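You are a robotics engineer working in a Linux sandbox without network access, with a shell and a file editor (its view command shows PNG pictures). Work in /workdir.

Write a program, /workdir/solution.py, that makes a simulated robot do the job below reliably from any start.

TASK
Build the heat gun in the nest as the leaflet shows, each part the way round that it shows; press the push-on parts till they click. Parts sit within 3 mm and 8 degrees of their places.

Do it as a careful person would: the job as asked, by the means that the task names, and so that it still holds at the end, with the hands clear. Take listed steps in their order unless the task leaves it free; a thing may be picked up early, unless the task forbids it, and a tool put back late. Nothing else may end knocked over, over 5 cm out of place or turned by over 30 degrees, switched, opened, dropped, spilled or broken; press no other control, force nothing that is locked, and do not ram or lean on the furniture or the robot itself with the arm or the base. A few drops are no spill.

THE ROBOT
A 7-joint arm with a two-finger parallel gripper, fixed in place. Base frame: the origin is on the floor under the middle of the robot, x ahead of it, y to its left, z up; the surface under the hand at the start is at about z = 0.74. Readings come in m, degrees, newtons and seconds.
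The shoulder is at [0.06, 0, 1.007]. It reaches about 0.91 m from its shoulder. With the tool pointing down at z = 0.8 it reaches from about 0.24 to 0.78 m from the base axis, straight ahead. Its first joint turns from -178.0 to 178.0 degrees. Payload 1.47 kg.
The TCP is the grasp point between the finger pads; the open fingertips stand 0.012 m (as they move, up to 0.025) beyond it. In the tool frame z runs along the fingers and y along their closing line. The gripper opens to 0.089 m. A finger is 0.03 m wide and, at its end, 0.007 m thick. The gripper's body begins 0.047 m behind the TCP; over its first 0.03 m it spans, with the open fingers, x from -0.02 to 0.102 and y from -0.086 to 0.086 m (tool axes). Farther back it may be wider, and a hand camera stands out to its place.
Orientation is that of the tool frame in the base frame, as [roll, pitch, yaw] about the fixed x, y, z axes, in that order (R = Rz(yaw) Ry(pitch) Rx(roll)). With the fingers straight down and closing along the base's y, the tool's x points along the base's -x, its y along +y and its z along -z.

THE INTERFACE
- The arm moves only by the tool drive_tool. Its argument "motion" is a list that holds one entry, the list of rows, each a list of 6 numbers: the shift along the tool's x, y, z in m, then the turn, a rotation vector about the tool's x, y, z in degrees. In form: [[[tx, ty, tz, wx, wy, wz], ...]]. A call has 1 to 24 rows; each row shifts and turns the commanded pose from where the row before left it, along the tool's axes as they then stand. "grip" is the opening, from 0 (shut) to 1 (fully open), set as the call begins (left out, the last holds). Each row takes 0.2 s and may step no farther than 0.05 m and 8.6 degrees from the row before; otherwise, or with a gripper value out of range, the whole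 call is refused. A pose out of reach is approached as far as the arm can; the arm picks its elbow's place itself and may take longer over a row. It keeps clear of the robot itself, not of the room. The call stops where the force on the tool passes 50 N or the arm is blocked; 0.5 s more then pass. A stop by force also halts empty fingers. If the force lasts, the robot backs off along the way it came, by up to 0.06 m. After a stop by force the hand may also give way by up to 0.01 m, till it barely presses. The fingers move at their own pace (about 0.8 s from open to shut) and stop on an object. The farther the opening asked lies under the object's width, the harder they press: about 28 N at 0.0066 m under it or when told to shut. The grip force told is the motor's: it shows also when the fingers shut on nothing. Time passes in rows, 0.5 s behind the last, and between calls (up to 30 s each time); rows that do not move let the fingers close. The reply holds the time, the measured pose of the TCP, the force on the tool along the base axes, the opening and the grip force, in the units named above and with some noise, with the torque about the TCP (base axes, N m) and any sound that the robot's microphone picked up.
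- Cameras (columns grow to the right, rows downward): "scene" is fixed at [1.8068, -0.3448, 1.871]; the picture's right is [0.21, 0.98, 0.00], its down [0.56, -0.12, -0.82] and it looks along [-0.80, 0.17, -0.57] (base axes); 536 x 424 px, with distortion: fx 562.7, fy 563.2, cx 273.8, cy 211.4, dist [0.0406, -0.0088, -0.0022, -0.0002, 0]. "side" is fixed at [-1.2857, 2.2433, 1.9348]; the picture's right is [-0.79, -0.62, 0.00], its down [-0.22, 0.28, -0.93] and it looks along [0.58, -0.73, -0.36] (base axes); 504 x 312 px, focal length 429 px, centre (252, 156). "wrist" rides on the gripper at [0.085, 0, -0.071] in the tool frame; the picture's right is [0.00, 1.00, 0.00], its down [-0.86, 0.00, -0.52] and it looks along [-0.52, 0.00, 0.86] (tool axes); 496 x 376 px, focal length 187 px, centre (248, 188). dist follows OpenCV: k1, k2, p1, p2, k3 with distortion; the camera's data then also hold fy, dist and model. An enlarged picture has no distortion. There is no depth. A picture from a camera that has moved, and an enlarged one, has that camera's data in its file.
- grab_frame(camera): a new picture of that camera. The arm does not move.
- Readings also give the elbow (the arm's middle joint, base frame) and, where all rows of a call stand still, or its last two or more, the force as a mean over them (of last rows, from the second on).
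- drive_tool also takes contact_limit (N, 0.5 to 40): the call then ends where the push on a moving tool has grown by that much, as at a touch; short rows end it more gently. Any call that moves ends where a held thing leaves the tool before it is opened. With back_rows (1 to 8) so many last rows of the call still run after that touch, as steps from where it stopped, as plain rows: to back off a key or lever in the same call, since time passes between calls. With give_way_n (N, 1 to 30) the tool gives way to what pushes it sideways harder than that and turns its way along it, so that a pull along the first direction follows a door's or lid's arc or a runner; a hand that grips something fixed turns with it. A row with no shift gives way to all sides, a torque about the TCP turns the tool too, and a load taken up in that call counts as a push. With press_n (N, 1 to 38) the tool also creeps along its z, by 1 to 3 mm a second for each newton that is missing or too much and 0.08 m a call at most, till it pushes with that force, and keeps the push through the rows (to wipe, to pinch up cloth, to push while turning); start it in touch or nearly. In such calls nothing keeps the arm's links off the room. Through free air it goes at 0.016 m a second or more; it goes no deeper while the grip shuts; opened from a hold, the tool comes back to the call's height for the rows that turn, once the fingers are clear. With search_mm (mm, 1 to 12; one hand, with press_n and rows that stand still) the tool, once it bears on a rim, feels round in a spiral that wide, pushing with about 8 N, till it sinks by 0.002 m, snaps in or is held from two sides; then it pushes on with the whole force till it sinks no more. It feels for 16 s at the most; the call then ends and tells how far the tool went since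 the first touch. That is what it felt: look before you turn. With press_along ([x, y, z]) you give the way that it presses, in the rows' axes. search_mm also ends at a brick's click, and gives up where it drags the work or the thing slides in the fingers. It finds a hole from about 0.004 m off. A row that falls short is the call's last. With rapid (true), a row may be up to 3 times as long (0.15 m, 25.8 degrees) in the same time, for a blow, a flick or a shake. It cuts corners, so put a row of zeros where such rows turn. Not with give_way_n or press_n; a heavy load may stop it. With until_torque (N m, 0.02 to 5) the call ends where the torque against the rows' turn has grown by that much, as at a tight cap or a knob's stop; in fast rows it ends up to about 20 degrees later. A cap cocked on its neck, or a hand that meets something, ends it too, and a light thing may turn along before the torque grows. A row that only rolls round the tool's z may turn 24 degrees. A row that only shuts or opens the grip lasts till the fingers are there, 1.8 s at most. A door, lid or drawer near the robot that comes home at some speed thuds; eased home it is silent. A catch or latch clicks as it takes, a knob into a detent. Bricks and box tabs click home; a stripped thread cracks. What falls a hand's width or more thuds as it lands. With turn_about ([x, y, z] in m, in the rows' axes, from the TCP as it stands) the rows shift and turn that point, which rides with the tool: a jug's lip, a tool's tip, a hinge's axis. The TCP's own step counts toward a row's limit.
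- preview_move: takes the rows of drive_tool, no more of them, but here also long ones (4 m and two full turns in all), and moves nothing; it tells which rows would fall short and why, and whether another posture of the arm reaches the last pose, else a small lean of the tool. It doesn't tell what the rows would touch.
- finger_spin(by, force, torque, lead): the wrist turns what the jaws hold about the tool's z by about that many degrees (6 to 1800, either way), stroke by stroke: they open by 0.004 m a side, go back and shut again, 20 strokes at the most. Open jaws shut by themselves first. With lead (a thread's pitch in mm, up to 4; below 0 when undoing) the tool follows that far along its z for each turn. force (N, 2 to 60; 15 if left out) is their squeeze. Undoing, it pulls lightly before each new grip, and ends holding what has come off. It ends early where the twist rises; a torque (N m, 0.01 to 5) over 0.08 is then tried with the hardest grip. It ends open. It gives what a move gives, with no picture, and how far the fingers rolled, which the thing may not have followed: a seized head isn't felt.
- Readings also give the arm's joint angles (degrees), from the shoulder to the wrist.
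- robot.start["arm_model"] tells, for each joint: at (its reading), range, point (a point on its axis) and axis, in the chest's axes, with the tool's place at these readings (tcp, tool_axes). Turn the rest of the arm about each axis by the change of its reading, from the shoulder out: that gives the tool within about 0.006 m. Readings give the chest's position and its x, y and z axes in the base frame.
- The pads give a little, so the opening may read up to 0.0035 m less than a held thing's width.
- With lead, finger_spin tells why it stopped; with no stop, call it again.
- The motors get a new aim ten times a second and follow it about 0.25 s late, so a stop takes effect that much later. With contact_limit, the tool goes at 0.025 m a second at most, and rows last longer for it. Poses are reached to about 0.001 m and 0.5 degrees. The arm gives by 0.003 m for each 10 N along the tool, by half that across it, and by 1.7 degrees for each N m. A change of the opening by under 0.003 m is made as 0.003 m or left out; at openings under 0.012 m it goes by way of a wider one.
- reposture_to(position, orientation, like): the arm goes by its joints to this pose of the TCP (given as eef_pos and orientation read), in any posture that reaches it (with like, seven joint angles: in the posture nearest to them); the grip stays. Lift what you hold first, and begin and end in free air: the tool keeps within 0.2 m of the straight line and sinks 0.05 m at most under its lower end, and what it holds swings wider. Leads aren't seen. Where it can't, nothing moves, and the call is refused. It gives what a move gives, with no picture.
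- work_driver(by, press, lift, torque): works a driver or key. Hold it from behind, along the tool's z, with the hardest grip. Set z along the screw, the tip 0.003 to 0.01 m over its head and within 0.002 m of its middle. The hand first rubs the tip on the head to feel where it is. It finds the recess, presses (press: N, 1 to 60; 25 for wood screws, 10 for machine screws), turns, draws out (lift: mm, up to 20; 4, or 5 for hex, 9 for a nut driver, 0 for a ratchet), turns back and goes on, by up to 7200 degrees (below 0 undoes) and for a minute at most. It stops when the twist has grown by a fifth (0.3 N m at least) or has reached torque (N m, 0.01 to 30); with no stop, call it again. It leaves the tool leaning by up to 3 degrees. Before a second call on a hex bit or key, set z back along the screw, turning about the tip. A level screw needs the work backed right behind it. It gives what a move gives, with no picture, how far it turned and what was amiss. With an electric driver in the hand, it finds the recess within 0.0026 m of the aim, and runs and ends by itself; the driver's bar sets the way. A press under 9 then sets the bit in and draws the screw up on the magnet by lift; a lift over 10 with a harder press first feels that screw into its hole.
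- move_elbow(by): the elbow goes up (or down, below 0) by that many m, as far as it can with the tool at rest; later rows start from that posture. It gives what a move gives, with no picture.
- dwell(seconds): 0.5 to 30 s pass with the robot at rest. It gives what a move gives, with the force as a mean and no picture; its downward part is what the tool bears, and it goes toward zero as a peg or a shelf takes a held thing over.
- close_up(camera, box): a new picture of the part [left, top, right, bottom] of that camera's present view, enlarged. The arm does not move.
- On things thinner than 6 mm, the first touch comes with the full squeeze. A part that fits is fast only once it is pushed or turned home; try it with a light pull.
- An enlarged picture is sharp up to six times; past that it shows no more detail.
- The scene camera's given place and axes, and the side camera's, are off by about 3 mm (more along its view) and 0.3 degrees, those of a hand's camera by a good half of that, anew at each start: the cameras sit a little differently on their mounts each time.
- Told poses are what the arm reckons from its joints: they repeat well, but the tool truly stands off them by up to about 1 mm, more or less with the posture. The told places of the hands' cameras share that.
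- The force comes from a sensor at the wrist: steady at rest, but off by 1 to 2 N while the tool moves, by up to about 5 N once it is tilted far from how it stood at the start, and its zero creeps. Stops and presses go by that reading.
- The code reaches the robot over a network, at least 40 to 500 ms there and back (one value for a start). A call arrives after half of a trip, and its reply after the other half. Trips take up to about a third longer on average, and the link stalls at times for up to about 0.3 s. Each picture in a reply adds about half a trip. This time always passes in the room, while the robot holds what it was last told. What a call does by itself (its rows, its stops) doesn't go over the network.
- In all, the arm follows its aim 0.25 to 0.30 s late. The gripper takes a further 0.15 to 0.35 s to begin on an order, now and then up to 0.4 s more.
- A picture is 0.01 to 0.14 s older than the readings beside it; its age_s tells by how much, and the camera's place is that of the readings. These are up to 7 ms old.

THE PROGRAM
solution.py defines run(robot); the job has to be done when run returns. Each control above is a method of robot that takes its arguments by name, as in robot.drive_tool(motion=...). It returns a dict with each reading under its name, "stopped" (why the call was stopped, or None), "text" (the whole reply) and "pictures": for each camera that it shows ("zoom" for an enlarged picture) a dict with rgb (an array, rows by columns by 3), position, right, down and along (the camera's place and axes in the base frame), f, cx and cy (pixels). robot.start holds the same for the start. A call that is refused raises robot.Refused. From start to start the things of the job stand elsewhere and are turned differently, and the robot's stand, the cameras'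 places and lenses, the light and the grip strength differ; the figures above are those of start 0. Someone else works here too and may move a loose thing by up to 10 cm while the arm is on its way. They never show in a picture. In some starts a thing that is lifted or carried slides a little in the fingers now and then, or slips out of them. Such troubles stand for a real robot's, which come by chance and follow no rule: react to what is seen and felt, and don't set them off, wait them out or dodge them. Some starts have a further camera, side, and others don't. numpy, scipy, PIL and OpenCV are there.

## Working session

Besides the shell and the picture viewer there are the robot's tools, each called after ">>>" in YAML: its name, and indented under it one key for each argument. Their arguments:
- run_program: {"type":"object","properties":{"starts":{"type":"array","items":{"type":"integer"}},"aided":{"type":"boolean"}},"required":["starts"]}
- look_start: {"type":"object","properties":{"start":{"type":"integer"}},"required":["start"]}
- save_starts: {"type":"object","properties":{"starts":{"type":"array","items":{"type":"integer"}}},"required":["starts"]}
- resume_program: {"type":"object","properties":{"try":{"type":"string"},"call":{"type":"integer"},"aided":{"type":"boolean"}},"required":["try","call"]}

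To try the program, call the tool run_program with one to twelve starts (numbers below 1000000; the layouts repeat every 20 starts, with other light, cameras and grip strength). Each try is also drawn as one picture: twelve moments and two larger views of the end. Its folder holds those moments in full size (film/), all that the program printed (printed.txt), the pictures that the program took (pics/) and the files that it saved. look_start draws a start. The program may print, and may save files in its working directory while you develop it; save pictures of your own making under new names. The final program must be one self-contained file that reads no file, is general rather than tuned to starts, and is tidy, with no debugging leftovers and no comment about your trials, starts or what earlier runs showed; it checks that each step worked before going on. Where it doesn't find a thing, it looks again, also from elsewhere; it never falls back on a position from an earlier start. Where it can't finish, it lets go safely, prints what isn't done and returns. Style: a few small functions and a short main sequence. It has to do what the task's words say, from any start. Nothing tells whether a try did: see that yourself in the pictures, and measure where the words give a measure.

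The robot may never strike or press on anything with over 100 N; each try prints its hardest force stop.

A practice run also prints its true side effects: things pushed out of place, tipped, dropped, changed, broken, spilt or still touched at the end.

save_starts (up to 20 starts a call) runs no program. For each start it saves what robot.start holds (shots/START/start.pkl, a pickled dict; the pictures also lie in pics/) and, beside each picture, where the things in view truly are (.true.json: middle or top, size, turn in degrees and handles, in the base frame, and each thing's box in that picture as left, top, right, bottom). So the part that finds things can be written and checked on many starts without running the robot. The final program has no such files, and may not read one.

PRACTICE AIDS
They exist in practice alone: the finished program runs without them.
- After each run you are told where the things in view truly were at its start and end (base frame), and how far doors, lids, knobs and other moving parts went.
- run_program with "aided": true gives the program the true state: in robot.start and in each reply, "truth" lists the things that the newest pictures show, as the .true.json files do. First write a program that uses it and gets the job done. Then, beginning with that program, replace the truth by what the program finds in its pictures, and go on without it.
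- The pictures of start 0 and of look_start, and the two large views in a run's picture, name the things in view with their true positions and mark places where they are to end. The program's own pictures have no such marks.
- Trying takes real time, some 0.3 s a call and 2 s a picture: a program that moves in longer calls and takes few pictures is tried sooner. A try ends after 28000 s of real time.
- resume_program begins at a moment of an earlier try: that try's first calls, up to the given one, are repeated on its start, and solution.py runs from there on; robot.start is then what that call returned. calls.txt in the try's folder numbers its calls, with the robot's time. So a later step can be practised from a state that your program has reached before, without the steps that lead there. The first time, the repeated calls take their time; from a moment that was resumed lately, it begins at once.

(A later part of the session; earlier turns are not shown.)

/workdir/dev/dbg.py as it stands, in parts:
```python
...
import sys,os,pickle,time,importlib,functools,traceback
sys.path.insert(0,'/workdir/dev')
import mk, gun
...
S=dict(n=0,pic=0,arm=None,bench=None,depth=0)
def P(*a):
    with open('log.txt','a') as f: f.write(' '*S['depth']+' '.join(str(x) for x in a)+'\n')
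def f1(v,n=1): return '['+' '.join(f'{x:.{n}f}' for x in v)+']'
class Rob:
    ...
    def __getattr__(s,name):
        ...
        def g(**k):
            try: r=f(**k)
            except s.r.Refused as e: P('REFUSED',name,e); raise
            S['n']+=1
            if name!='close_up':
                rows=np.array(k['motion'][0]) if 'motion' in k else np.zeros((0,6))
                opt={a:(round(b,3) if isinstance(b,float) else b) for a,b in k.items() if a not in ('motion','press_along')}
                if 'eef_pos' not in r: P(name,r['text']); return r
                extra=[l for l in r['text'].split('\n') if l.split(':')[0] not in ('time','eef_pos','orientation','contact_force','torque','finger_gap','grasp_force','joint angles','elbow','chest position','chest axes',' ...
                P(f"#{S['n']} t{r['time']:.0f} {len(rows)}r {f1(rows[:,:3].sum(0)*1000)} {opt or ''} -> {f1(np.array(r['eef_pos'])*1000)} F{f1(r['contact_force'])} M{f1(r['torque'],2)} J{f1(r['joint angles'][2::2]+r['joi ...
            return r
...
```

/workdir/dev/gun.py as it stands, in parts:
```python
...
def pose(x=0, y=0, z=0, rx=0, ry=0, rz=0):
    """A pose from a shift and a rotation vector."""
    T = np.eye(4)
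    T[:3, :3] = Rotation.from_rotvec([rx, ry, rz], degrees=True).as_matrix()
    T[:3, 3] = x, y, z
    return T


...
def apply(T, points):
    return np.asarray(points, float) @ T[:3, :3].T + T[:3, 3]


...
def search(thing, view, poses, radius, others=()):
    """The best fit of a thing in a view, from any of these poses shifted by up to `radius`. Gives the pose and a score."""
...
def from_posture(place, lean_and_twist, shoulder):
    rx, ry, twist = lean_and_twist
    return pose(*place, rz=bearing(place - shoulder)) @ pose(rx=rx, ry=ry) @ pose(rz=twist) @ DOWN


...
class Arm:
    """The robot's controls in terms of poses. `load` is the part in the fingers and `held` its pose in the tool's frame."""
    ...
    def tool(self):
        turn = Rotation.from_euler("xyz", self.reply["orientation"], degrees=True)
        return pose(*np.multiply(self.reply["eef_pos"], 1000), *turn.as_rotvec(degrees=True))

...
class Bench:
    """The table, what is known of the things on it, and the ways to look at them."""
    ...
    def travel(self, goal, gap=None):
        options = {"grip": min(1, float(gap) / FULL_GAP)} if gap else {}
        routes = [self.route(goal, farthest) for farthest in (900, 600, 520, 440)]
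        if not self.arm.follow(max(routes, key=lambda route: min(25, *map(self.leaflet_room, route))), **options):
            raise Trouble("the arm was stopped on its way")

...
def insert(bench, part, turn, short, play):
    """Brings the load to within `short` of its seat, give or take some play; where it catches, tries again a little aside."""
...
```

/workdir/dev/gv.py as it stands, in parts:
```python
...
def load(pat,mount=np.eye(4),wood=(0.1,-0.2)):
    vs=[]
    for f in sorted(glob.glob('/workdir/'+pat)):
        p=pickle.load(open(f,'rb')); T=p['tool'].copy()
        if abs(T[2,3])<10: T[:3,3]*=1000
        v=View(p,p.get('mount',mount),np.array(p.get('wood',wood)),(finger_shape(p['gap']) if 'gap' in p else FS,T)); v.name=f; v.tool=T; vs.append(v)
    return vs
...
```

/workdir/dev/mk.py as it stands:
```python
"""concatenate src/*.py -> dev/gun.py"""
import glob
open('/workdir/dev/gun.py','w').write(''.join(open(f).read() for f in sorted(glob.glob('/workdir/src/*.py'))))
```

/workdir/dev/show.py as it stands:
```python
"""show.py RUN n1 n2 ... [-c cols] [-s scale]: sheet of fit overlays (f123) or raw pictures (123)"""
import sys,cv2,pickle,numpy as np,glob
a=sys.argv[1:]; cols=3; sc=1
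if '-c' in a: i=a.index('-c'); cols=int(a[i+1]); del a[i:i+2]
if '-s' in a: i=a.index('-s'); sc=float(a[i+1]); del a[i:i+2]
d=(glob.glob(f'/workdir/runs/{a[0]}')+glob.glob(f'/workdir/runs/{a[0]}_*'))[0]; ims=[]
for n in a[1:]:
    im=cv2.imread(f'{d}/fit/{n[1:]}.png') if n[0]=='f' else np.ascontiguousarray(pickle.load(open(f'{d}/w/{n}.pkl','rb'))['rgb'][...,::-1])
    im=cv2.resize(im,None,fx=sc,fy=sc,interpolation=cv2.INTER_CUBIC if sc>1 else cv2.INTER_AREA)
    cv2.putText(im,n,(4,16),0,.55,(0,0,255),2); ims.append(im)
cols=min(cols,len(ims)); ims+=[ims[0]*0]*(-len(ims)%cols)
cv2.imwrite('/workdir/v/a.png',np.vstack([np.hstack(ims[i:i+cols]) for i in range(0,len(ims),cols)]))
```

```bash
cd /workdir && python dev/show.py 028_start2 f505 f507 f517 f520 f526 f494 -c 3 -s 1; dev/lg 028_start2 "." 170 | sed -n '/checkpoint inlet/,/checkpoint capac/p' | grep -E "plan|'cl'|fit capac"; dev/lg 028_start2 "." 170 | sed -n '/plan upper/,/does not go in/p' | grep -E "'cl'" | sed -e 's/.*-> //' | cut -c1-45
```

```text
  > plan_seating capacitor
   plan capacitor 2.2s merit 5.0 w26 spread 6.0 short 1.3 tip [57.7 -142.2 1.1] z [-0.01 -0.01 -1.00] x [0.26 0.96 -0.01] pick [-0 0 -88] place [0 0 -28]
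    fit capacitor [487, 489] [-0.08 0.13 0.40 -0.41 0.51 -0.01] score 0.81 [0.79 0.81]
   #491 t996 5r [0.1 0.0 13.4] {'cl': 6} -> [126.0 414.0 781.0] F[0.1 -0.1 -0.2] g38.0/0 
     fit capacitor [495] [-0.10 -0.03 -0.18 0.02 -0.53 0.09] score 0.79 [0.81]
    fit capacitor [498] [0.08 -0.01 -0.05 0.00 0.09 0.02] score 0.79 [0.81]
   #502 t1012 11r [0.2 0.3 15.3] {'cl': 5} -> [267.4 327.2 818.9] F[-0.1 -0.6 0.0] g26.0/28 
   fit capacitor [505, 507] [0.06 -0.33 0.69 -0.03 -0.46 0.01] score 0.73 [0.79 0.74]
[130.6 701.1 764.4] F[-0.1 0.0 -0.2] g70.0/0 
[357.5 436.5 830.3] F[-0.3 0.4 0.0] g58.0/28 
[358.2 437.0 831.2] F[-0.4 0.4 0.4] g58.0/28 
[356.9 436.0 831.0] F[-0.6 0.1 0.2] g58.0/28 
[356.7 436.4 830.8] F[-0.1 0.2 0.1] g58.0/28 
[356.3 435.8 830.4] F[-0.2 0.4 -0.1] g58.0/28
[358.9 436.7 831.1] F[-0.6 0.1 0.5] g58.0/28 
[357.3 437.2 830.8] F[0.6 0.7 1.2] g58.0/28 s
[356.3 436.1 831.6] F[2.0 -0.1 1.6] g58.0/27 
[357.1 435.3 830.8] F[0.0 0.0 1.3] g58.0/28 s
[131.0 699.3 762.8] F[0.2 0.2 -0.8] g70.0/0 
[351.9 435.3 831.6] F[1.0 -0.2 1.0] g58.0/27 
[353.6 437.3 831.8] F[2.6 -0.6 -0.2] g58.0/27
[352.1 435.2 831.6] F[1.2 0.3 1.5] g58.0/27 s
[352.9 436.1 831.5] F[2.5 -0.9 1.0] g58.0/28 
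[352.6 435.6 830.8] F[1.1 -0.4 -0.2] g58.0/28
[354.4 436.1 831.4] F[0.2 -0.4 -0.1] g58.0/28
[353.3 437.3 832.4] F[2.6 -1.3 -1.0] g58.0/27
[352.6 435.9 830.4] F[1.1 -1.2 -0.4] g58.0/27
[352.3 434.5 831.7] F[0.4 0.5 0.9] g58.0/28 s
[131.3 701.4 763.8] F[-0.1 0.0 -0.3] g70.0/0 
[352.2 431.8 831.6] F[1.3 -0.2 0.8] g58.0/28 
[353.4 432.5 832.0] F[2.9 -2.3 0.0] g58.0/28 
[352.5 431.3 831.9] F[1.1 -0.9 -0.3] g58.0/27
[353.5 432.2 831.3] F[1.0 -0.5 -0.2] g58.0/28
[353.5 431.7 831.1] F[1.3 -1.0 -0.3] g58.0/27
[354.5 431.7 831.8] F[1.2 0.4 0.1] g58.0/28 s
[354.8 432.3 830.8] F[0.8 -0.5 -0.3] g58.0/27
[354.0 431.0 831.5] F[2.0 -0.3 -0.5] g58.0/27
[354.6 429.6 832.9] F[2.0 0.8 1.0] g58.0/27 s
[131.2 699.7 763.8] F[0.6 0.2 -0.1] g70.0/0 
[351.5 433.6 832.2] F[2.2 -0.9 0.8] g58.0/27 
[352.2 434.3 831.7] F[3.6 -0.9 0.4] g58.0/27 
[351.4 432.7 831.9] F[2.6 -0.2 1.1] g58.0/28 
[352.6 433.6 831.7] F[1.1 0.0 0.4] g58.0/27 s
[352.5 432.9 832.0] F[2.4 1.1 0.9] g58.0/28 s
[354.5 432.6 831.9] F[1.2 0.9 -0.3] g58.0/28 
[353.0 433.4 832.1] F[1.6 0.5 0.4] g58.0/27 s
[352.4 432.8 831.9] F[4.1 -1.2 -0.9] g58.0/28
[353.6 430.8 832.1] F[1.3 1.5 0.9] g58.0/28 s
[131.8 698.8 765.1] F[0.6 0.2 -0.3] g70.0/0 
[350.4 434.3 832.6] F[2.5 0.0 1.2] g58.0/28 s
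[351.1 434.1 832.6] F[3.0 -0.3 0.9] g57.6/28 
[351.6 433.0 833.2] F[1.2 0.7 1.1] g57.6/28 s
[351.0 433.4 832.6] F[3.3 0.8 1.5] g58.0/28 s
[351.6 431.8 833.5] F[1.5 1.4 0.6] g58.0/27 s
[353.6 431.7 832.6] F[1.4 0.6 0.6] g58.0/28 s
[352.5 432.9 832.2] F[3.7 -1.5 1.0] g58.0/28 
[352.2 432.2 831.8] F[2.5 -0.9 -0.3] g58.0/28
[352.3 430.2 832.9] F[2.1 1.4 1.7] g58.0/27 s
```

View /workdir/v/a.png

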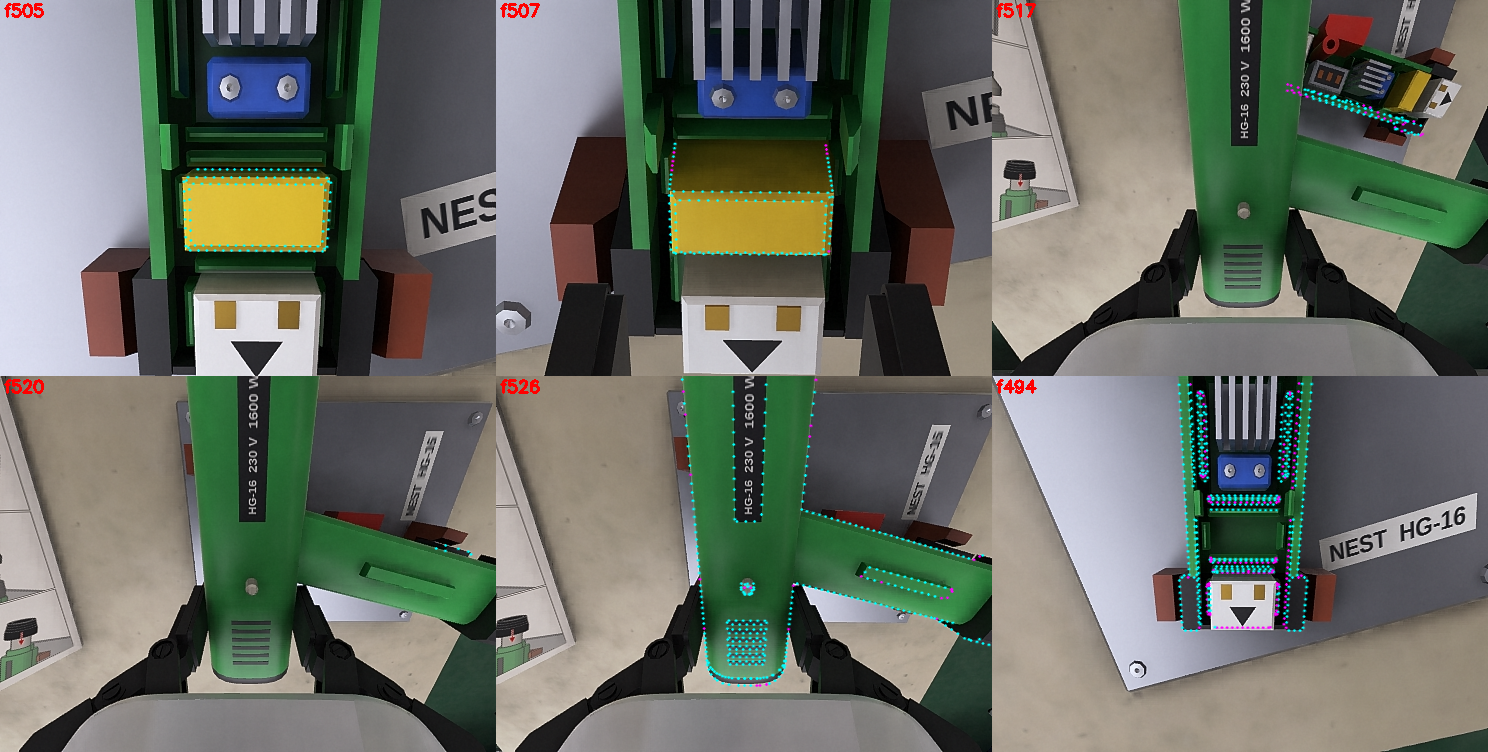

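```bash
cd /workdir && python - <<'EOF'
import re,numpy as np
for r in '028_start2','028_start0':
    out=[];last=None
    for l in open(f'runs/{r}/log.txt'):
        m=re.search(r'#(\d+) .*-> \[([-\d. ]+)\].*J\[([-\d ]+)\]',l)
        if m:
            p=np.array(m[2].split(),float); j=[int(x) for x in m[3].split()]
            if last is None or abs(j[0]-last)>9: out.append(f'{m[1]}:r{np.hypot(p[0]-60,p[1]):.0f},a{np.degrees(np.arctan2(p[1],p[0]-60)):.0f},J3={j[0]}'); last=j[0]
    print(r,' '.join(out[:48]))
import pickle
print(pickle.load(open('shots/2/start.pkl','rb'))['arm_model'])
EOF
```

```text
028_start2 1:r529,a85,J3=22 12:r535,a30,J3=-1 17:r534,a-0,J3=-20 22:r533,a-30,J3=-32 27:r534,a-60,J3=-47 32:r534,a-90,J3=-59 37:r520,a-12,J3=-31 38:r511,a44,J3=-2 53:r511,a61,J3=8 58:r507,a7,J3=-7 71:r562,a30,J3=6 75:r536,a63,J3=21 81:r407,a89,J3=35 85:r307,a23,J3=4 94:r364,a59,J3=26 109:r707,a19,J3=-8 140:r524,a50,J3=2 145:r648,a4,J3=13 152:r457,a51,J3=25 191:r390,a52,J3=45 194:r567,a-15,J3=16 220:r622,a14,J3=-7 223:r685,a-2,J3=-18 232:r440,a8,J3=10 242:r338,a7,J3=-4 247:r434,a17,J3=15 271:r463,a59,J3=38 325:r527,a53,J3=28 334:r522,a47,J3=46 346:r625,a7,J3=17 354:r467,a62,J3=36 368:r545,a91,J3=62 398:r407,a52,J3=29 413:r422,a86,J3=44 439:r425,a55,J3=54 441:r256,a49,J3=44 443:r289,a63,J3=60 449:r420,a55,J3=80 452:r490,a52,J3=112 458:r414,a56,J3=82 460:r483,a52,J3=109 462:r550,a66,J3=122 464:r622,a64,J3=132 485:r404,a76,J3=154 493:r324,a64,J3=139 496:r389,a57,J3=122 504:r333,a62,J3=135 506:r398,a57,J3=122
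028_start0 1:r514,a72,J3=26 2:r533,a90,J3=38 7:r534,a60,J3=25 12:r533,a30,J3=11 17:r533,a-0,J3=-4 22:r533,a-30,J3=-18 27:r532,a-60,J3=-32 32:r532,a-90,J3=-45 42:r533,a-45,J3=-24 47:r533,a-15,J3=-9 52:r533,a15,J3=6 57:r533,a45,J3=20 62:r532,a75,J3=34 67:r533,a105,J3=45 72:r474,a35,J3=7 73:r444,a1,J3=-11 83:r335,a20,J3=20 88:r444,a20,J3=31 93:r537,a-37,J3=7 102:r230,a-36,J3=-12 108:r342,a28,J3=14 114:r497,a57,J3=29 118:r436,a-14,J3=-6 127:r445,a5,J3=10 141:r549,a-16,J3=-10 142:r631,a-31,J3=-26 172:r383,a7,J3=-2 192:r319,a-48,J3=-27 199:r460,a2,J3=-17 213:r332,a-22,J3=-33 226:r419,a-25,J3=-18 232:r401,a16,J3=8 301:r526,a87,J3=43 307:r533,a60,J3=30 312:r533,a30,J3=16 317:r533,a-0,J3=1 322:r533,a-30,J3=-13 327:r533,a-60,J3=-28 332:r533,a-90,J3=-42 342:r533,a-45,J3=-20 347:r533,a-15,J3=-6 352:r533,a15,J3=8 357:r533,a45,J3=23 362:r533,a75,J3=36 367:r532,a105,J3=49 372:r533,a82,J3=39 377:r534,a52,J3=25 382:r534,a22,J3=11
{'at': [48.33, 2.72, 0.16, 95.47, -0.01, 81.85, -131.55], 'range': [[-175.0, 175.0], [-116.0, 118.0], [-175.0, 175.0], [-3.0, 181.0], [-175.0, 175.0], [-95.0, 178.0], [-175.0, 175.0]], 'point': [[0.06, 0.0, 0.0], [0.06, 0.0, 0.0], [0.0692, 0.0104, 0.2927], [0.104, 0.0496, 0.2902], [0.336, 0.3118, 0.3181], [0.336, 0.3118, 0.3181], [0.3863, 0.3686, 0.2211]], 'axis': [[0.0, 0.0, 1.0], [-0.747, 0.6649, 0.0], [0.0315, 0.0354, 0.9989], [-0.7488, 0.6628, 0.0001], [0.656, 0.7412, -0.1424], [-0.7488, 0.6628, 0.0], [-0.0004, -0.0004, -1.0]], 'slides': [False, False, False, False, False, False, False], 'tcp': [0.3863, 0.3686, 0.0713], 'tool_axes': [[-1.0, -0.0007, 0.0004], [-0.0007, 1.0, -0.0004], [-0.0004, -0.0004, -1.0]]}
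```

```bash
cd /workdir && cat > solution.py <<'EOF'
import sys; sys.path.insert(0,'/workdir/dev')
from dbg import *
def run(robot):
    a=gun.Arm(robot); sh=a.shoulder; b=gun.Bench(a); S['bench']=b
    def show(t): P(t,f1(a.reply['joint angles'],0),f1(np.array(a.reply['elbow'])*1000,0),f1(a.tool[:3,3]),round(a.reply['time'],1))
    for r,az in (400,70),(330,-40),(500,60),(620,-30),(260,50),(450,-50):
        b.travel(from_posture(np.r_[apply(pose(*sh[:2],rz=az),[r,0,0])[:2],900],(0,0,40),sh)); show(f'at {r} {az}')
        a.reply=robot.move_elbow(by=0.3); show('  elbow'); P('     ',a.reply['stopped'],a.reply['text'][-160:].replace('\n',' | ')); a.aim=a.tool
EOF
```

```text
(no output)
```

>>> resume_program:
  try: "027_start0"
  call: 0

```text
refused: call: 1 to 2 in that try
```

```bash
cd /workdir && cut -c1-260 runs/030*/log.txt
```

```text
cut: 'runs/030*/log.txt': No such file or directory
```

>>> resume_program:
  try: "027_start0"
  call: 1

```text
start 0: the program crashed; ended at 6 s after 0 calls; force stops 0; side effects: none; picture: runs/030_start0/film.png
truly, at the start (base frame, m): lower housing half middle [0.522, -0.114, 0.758], turned 105.0 degrees; air grille middle [0.54, -0.386, 0.774], turned 5.0 degrees; vane ring middle [0.543, -0.43, 0.774], turned 2.0 degrees; heater cartridge middle [0.605, -0.365, 0.772], turned -2.0 degrees; fan motor middle [0.318, -0.278, 0.767], turned 133.0 degrees; ceramic cutout middle [0.484, 0.225, 0.754], turned 78.0 degrees; trigger switch middle [0.374, 0.495, 0.754], turned -2.0 degrees; speed board middle [0.299, 0.216, 0.754], turned 143.0 degrees; block capacitor middle [0.276, 0.432, 0.754], turned -7.0 degrees; mains inlet middle [0.441, 0.203, 0.755], turned 95.0 degrees; trigger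 middle [0.284, 0.05, 0.751], turned 57.0 degrees; fan wheel middle [0.318, -0.189, 0.748], turned -149.0 degrees; upper housing half middle [0.538, 0.389, 0.759], turned 109.0 degrees; heat shield middle [0.536, -0.319, 0.778], turned -86.0 degrees; spot nozzle middle [0.446, -0.515, 0.755], turned -49.0 degrees; grip pad middle [0.399, -0.367, 0.745], turned -49.0 degrees
truly, at the end (base frame, m): lower housing half middle [0.522, -0.114, 0.758], turned 105.0 degrees; air grille middle [0.54, -0.386, 0.774], turned 5.0 degrees; vane ring middle [0.543, -0.43, 0.774], turned 2.0 degrees; heater cartridge middle [0.605, -0.365, 0.772], turned -2.0 degrees; fan motor middle [0.318, -0.278, 0.767], turned 133.0 degrees; ceramic cutout middle [0.484, 0.225, 0.754], turned 78.0 degrees; trigger switch middle [0.374, 0.495, 0.754], turned -2.0 degrees; speed board middle [0.299, 0.216, 0.754], turned 143.0 degrees; block capacitor middle [0.276, 0.432, 0.754], turned -7.0 degrees; mains inlet middle [0.441, 0.203, 0.755], turned 95.0 degrees; trigger middle [0.284, 0.05, 0.751], turned 57.0 degrees; fan wheel middle [0.318, -0.189, 0.748], turned -149.0 degrees; upper housing half middle [0.538, 0.389, 0.759], turned 109.0 degrees; heat shield middle [0.536, -0.319, 0.778], turned -86.0 degrees; spot nozzle middle [0.446, -0.515, 0.755], turned -49.0 degrees; grip pad middle [0.399, -0.367, 0.745], turned -49.0 degrees
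Traceback (most recent call last):
  File "solution.py", line 4, in run
    a=gun.Arm(robot); sh=a.shoulder; b=gun.Bench(a); S['bench']=b
  File "/workdir/dev/gun.py", line 812, in __init__
    self.robot, self.reply, self.lens = robot, robot.start, robot.start["pictures"]["wrist"]
                                                            ~~~~~~~~~~~~~~~~~~~~~~~^^^^^^^^^
KeyError: 'wrist'
```

```bash
cd /workdir && cut -c1-260 runs/030*/log.txt; cat runs/030*/printed.txt | tail -5
```

```text
    a=gun.Arm(robot); sh=a.shoulder; b=gun.Bench(a); S['bench']=b
  File "/workdir/dev/gun.py", line 812, in __init__
    self.robot, self.reply, self.lens = robot, robot.start, robot.start["pictures"]["wrist"]
                                                            ~~~~~~~~~~~~~~~~~~~~~~~^^^^^^^^^
KeyError: 'wrist'cut: 'runs/030*/log.txt': No such file or directory
```

```bash
cd /workdir && dev/lg 028_start2 "." 170 | sed -n '/checkpoint vane/,/checkpoint motor/p' | grep -E "plan |fit |search|!!"; dev/lg 028_start0 "search|calib" 80 | awk '{printf "%s; ", $0}' | sed 's/  */ /g; s/search //g' | cut -c1-2500
```

```text
   plan motor 9.7s merit 2.2 w27.8 spread 6.0 short 4.8 tip [82.5 -0.0 0.4] z [0.86 -0.00 -0.51] x [-0.51 -0.00 -0.86] pick [28 -11 68] place [-59 9 81]
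    fit motor [171, 173] [0.21 0.88 0.57 0.23 -0.12 -0.14] score 0.68 [0.70 0.71]
     fit motor [182] [-0.30 -0.05 -0.16 0.12 -0.23 0.07] score 0.63 [0.66]
    fit lower half [181, 184] [1.48 -0.15 0.46 -0.10 0.14 -0.15] score 0.40 [0.55 0.17]
    !! sight the lower half is not where it was
   !! line_up the lower half is not where it was
  !! build_in the lower half is not where it was
    fit motor [187] [-0.09 -0.00 0.03 -0.03 -0.07 -0.02] score 0.71 [0.74]
  search lower half 192 0.69 [353.2 376.8 777.3]
   plan motor 7.3s merit 3.4 w27.8 spread 6.0 short 5.4 tip [81.9 0.4 -2.9] z [0.76 -0.01 -0.65] x [-0.65 -0.00 -0.76] pick [37 -15 68] place [-49 8 81]
    fit motor [196, 198] [0.81 0.20 -0.05 -0.02 0.04 0.62] score 0.66 [0.72 0.64]
     fit motor [207] [-0.46 -0.02 -0.24 0.03 0.18 0.03] score 0.72 [0.75]
    fit lower half [206, 209] [0.79 0.02 1.11 -0.20 0.01 -0.09] score 0.57 [0.60 0.50]
    fit motor [210] [-0.12 -0.01 0.03 0.03 -0.08 0.03] score 0.74 [0.76]
   fit motor [217, 219] [-1.50 -0.15 -0.26 -0.05 0.29 -0.02] score 0.61 [0.70 0.62]
leaflet 18 0.59 [828.8 -25.1 902.6]; leaflet 23 0.30 [577.2 -135.6 902.6]; leaflet 23 0.35 [572.8 -51.9 902.6]; nest 13 0.59 [449.4 67.6 750.1]; nest 13 0.59 [449.4 67.6 750.1]; nest 18 0.62 [448.8 70.7 750.1]; lower half 23 0.43 [503.2 -131.1 752.9]; lower half 13 0.33 [523.7 366.5 752.9]; upper half 13 0.59 [504.2 366.9 756.6]; full rack 23 0.54 [569.7 -360.2 762.3]; leaflet 48 0.66 [829.1 -21.2 902.6]; leaflet 58 0.73 [111.2 240.6 902.6]; calibrated nest [514.78 148.95 794.05 -0.03 -0.03 -89.86] mount [0.45 -1.66 2.13; switch 95 0.40 [450.7 -504.7 753.0]; cutout 95 0.40 [452.1 -506.2 752.0]; inlet 95 0.47 [462.4 -502.7 748.6]; nozzle 95 0.56 [451.1 -511.3 757.6]; motor 97 0.36 [409.8 -358.2 753.9]; fan wheel 97 0.31 [396.1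 -371.9 762.4]; switch 97 0.51 [381.7 -373.1 748.0]; cutout 97 0.43 [418.9 -357.9 746.0]; inlet 97 0.54 [417.7 -358.8 748.6]; grip pad 97 0.77 [398.5 -366.8 744.0]; motor 99 0.61 [318.6 -278.6 763.3]; switch 99 0.30 [323.1 -283.2 753.0]; cutout 99 0.32 [323.4 -280.7 752.0]; inlet 99 0.31 [315.1 -275.1 748.6]; knob 101 0.70 [385.2 -267.9 745.1]; motor 103 0.48 [317.3 -189.0 763.3]; fan wheel 103 0.83 [317.7 -189.3 748.4]; switch 103 0.31 [307.5 -195.9 753.0]; cutout 103 0.33 [311.0 -199.8 752.0]; inlet 103 0.33 [305.7 -193.3 748.6]; fan wheel 105 0.36 [501.4 -152.5 762.4]; trigger 107 0.70 [283.3 51.6 751.6]; switch 107 0.36 [282.7 52.4 748.0]; cutout 107 0.37 [277.9 51.9 746.0]; inlet 107 0.40 [279.0 51.1 748.6]; knob 107 0.37 [289.0 48.7 751.0]; switch 109 0.57 [441.8 199.3 753.0]; cutout 109 0.45 [438.4 207.1 746.0]; inlet 109 0.79 [441.0 202.0 750.4]; switch 111 0.41 [481.6 226.0 748.0]; cutout 111 0.77 [484.4 225.2 749.8]; inlet 111 0.49 [482.0 225.6 750.4]; motor 113 0.31 [298.5 212.5 753.9]; switch 113 0.54 [297.0 218.3 749.6]; board 113 0.67 [299.3 216.6 752.2]; cutout 113 0.54 [295.9 220.5 749.8]; inlet 113 0.63 [301.8 219.5 748.6]; fan wheel 115 0.31 [373.7 480.2 762.4]; switch 115 0.61 [373.5 494.4 758.6]; cutout 115 0.43 [372.7 495.3 749.8]; inlet 115 0.43 [374.3 494.4 750.4]; switch 117 0.30 [271.2 429.9 753.0]; inlet 117 0.44 [276.2 428.9 750.4]; capacitor 117 0.77 [276.2 431.5 749.7]; fan wheel 273 0.47 [513.8 99.6 803.0]; fan wheel 286 0.50 [515.0 99.5 802.7]; fan wheel 299 0.47 [514.9 99.6 802.6]; 
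```

```bash
cd /workdir && dev/lg 028_start0 "fit (leaflet|nest|lower|upper|\?)" 130 | head -12; dev/lg 028_start2 "fit (leaflet|nest|lower|upper|\?)|search" 130 | head -16; cat dev/t12.py; ls sv; ls sv/0 | head -3
```

```text
fit leaflet [15, 16, 20, 21] [0.89 0.65 0.00 0.00 0.00 0.49] score 0.32 [0.29 0.27 0.34 0.23]
fit leaflet [9, 10, 14, 15] [3.91 -2.63 0.00 0.00 0.00 1.38] score 0.04 [0.03 0.04 0.03 0.04]
fit leaflet [16, 19, 20, 21] [-0.73 13.79 0.00 0.00 0.00 0.01] score 0.26 [0.23 0.11 0.16 0.32]
fit leaflet [15, 16, 19, 20] [-0.74 13.42 0.00 -0.00 0.00 -0.04] score 0.24 [0.15 0.29 0.11 0.20]
fit nest [21, 24, 25, 26] [0.45 -0.74 0.00 -0.00 0.00 0.26] score 0.12 [0.03 0.04 0.09 0.20]
fit nest [9, 14, 15, 19] [0.05 2.43 0.00 0.00 0.00 0.04] score 0.56 [0.46 0.56 0.61 0.59]
fit nest [9, 14, 15, 19] [0.05 2.43 0.00 0.00 0.00 0.04] score 0.56 [0.46 0.56 0.61 0.59]
fit nest [9, 14, 15, 19] [0.61 -0.66 0.00 0.00 0.00 -0.25] score 0.56 [0.46 0.56 0.61 0.59]
fit lower half [19, 20, 21, 24] [-0.53 -0.46 0.00 -0.00 0.00 -0.03] score 0.53 [0.50 0.56 0.47 0.54]
fit lower half [10, 11, 15, 16] [-1.22 0.95 -0.00 0.00 0.00 0.04] score 0.25 [0.24 0.26 0.25 0.27]
fit upper half [10, 11, 15, 16] [0.20 0.10 0.00 -0.00 -0.00 0.03] score 0.63 [0.56 0.53 0.69 0.67]
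fit ? [25, 26, 30, 31] [-1.98 0.29 0.00 -0.00 0.00 0.05] score 0.57 [0.53 0.59 0.56 0.57]
search leaflet 13 0.60 [664.6 582.2 902.6]
fit leaflet [10, 11, 16] [-3.36 -4.37 -0.00 -0.00 -0.00 0.09] score 0.51 [0.13 0.54 0.46]
search leaflet 8 0.40 [588.5 421.8 902.6]
fit leaflet [11, 16] [-1.49 -2.52 -0.00 -0.00 0.00 -0.61] score 0.20 [0.19 0.20]
search leaflet 18 0.34 [555.3 122.2 902.6]
fit leaflet [14, 15, 16, 19] [1.15 -2.84 0.00 -0.00 -0.00 -0.07] score 0.10 [0.10 0.08 0.06 0.22]
fit leaflet [14, 15, 16, 19] [-2.40 -0.50 -0.00 0.00 0.00 1.18] score 0.12 [0.13 0.14 0.15 0.06]
fit nest [15, 16, 20, 21] [0.67 -0.38 0.00 -0.00 0.00 0.06] score 0.18 [0.16 0.21 0.11 0.23]
search nest 8 0.66 [340.4 369.0 750.1]
fit nest [4, 5, 9, 10] [0.30 -0.57 -0.00 0.00 -0.00 0.15] score 0.49 [0.47 0.27 0.61 0.55]
search nest 8 0.66 [340.4 369.0 750.1]
fit nest [4, 5, 9, 10] [0.30 -0.57 -0.00 0.00 -0.00 0.15] score 0.49 [0.47 0.28 0.61 0.55]
search nest 8 0.67 [340.4 369.0 750.1]
fit nest [4, 5, 9, 10] [0.30 -0.57 -0.00 0.00 -0.00 0.15] score 0.49 [0.47 0.28 0.61 0.55]
search lower half 13 0.54 [457.0 171.2 752.9]
fit lower half [9, 10, 14, 15] [0.44 -1.65 -0.00 -0.00 0.00 -0.10] score 0.54 [0.34 0.00 0.60 0.64]
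from gv import *
import sys
class FA: pass
for s in map(int,sys.argv[1:]):
    wide=load(f'sv/{s}/w_*.pkl'); tiles=load(f'sv/{s}/t_*.pkl')
    a=FA(); a.load=None; b=Bench(a); t=time.time()
    w=wood_colour(tiles)
    for v in wide+tiles: v.wood=w
    b.top=table_top(tiles,740); print(s,w,WOOD[s],time.time()-t)
    import gun
    of=gun.fit
    def f2(shape,T,views,*k,**kw):
        r=of(shape,T,views,*k,**kw)
        if len(views)>1: print(' ',round(r[1],2),end='')
        return r
    gun.fit=f2
    import os
    if os.path.exists(f'/tmp/big{s}.pkl'):
        for n,T in pickle.load(open(f'/tmp/big{s}.pkl','rb')).items(): b.things[n].pose=T
    for th in b.leaflet,b.nest,b.things['lower half'],b.things['upper half']:
        if th.pose is not None: continue
        t=time.time(); b.find_large(th,wide,tiles); print(th.name,None if th.pose is None else unpose(th.pose),round(time.time()-t,1))
    if b.rack.pose is None: b.find_rack(wide,tiles)
    gun.fit=of; pickle.dump({n:t.pose for n,t in b.things.items()},open(f'/tmp/big{s}.pkl','wb')); print('grain',tiles[10].grain)
    sp=b.spots(tiles)
    for p,r in sp:
        d=min((norm(np.array(v[s]['centre'][:2])*1000-p[:2]),n) for n,v in tr.T.items() if s in v); print(f'r{r:.0f} d{d[0]:.0f}',d[1],end='; ')
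    print()
    im=np.zeros((1000,800,3),np.uint8); im[b.top]=50; im[ground(tiles,740,b.known(),'table')]=(120,150,170); im[unknown_cells(tiles,740,b.known())]=(0,0,255)
    for p,r in sp: cv2.circle(im,tuple(apply(inv(GROUND),p)[:2].astype(int)),int(r/2)+3,(0,255,255))
    cv2.imwrite(f'/workdir/v/s{s}.png',im[100:950,130:])
0
13
19
2
5
6
t_-30_0.31.pkl
t_-30_0.53.pkl
t_-30_0.76.pkl
```

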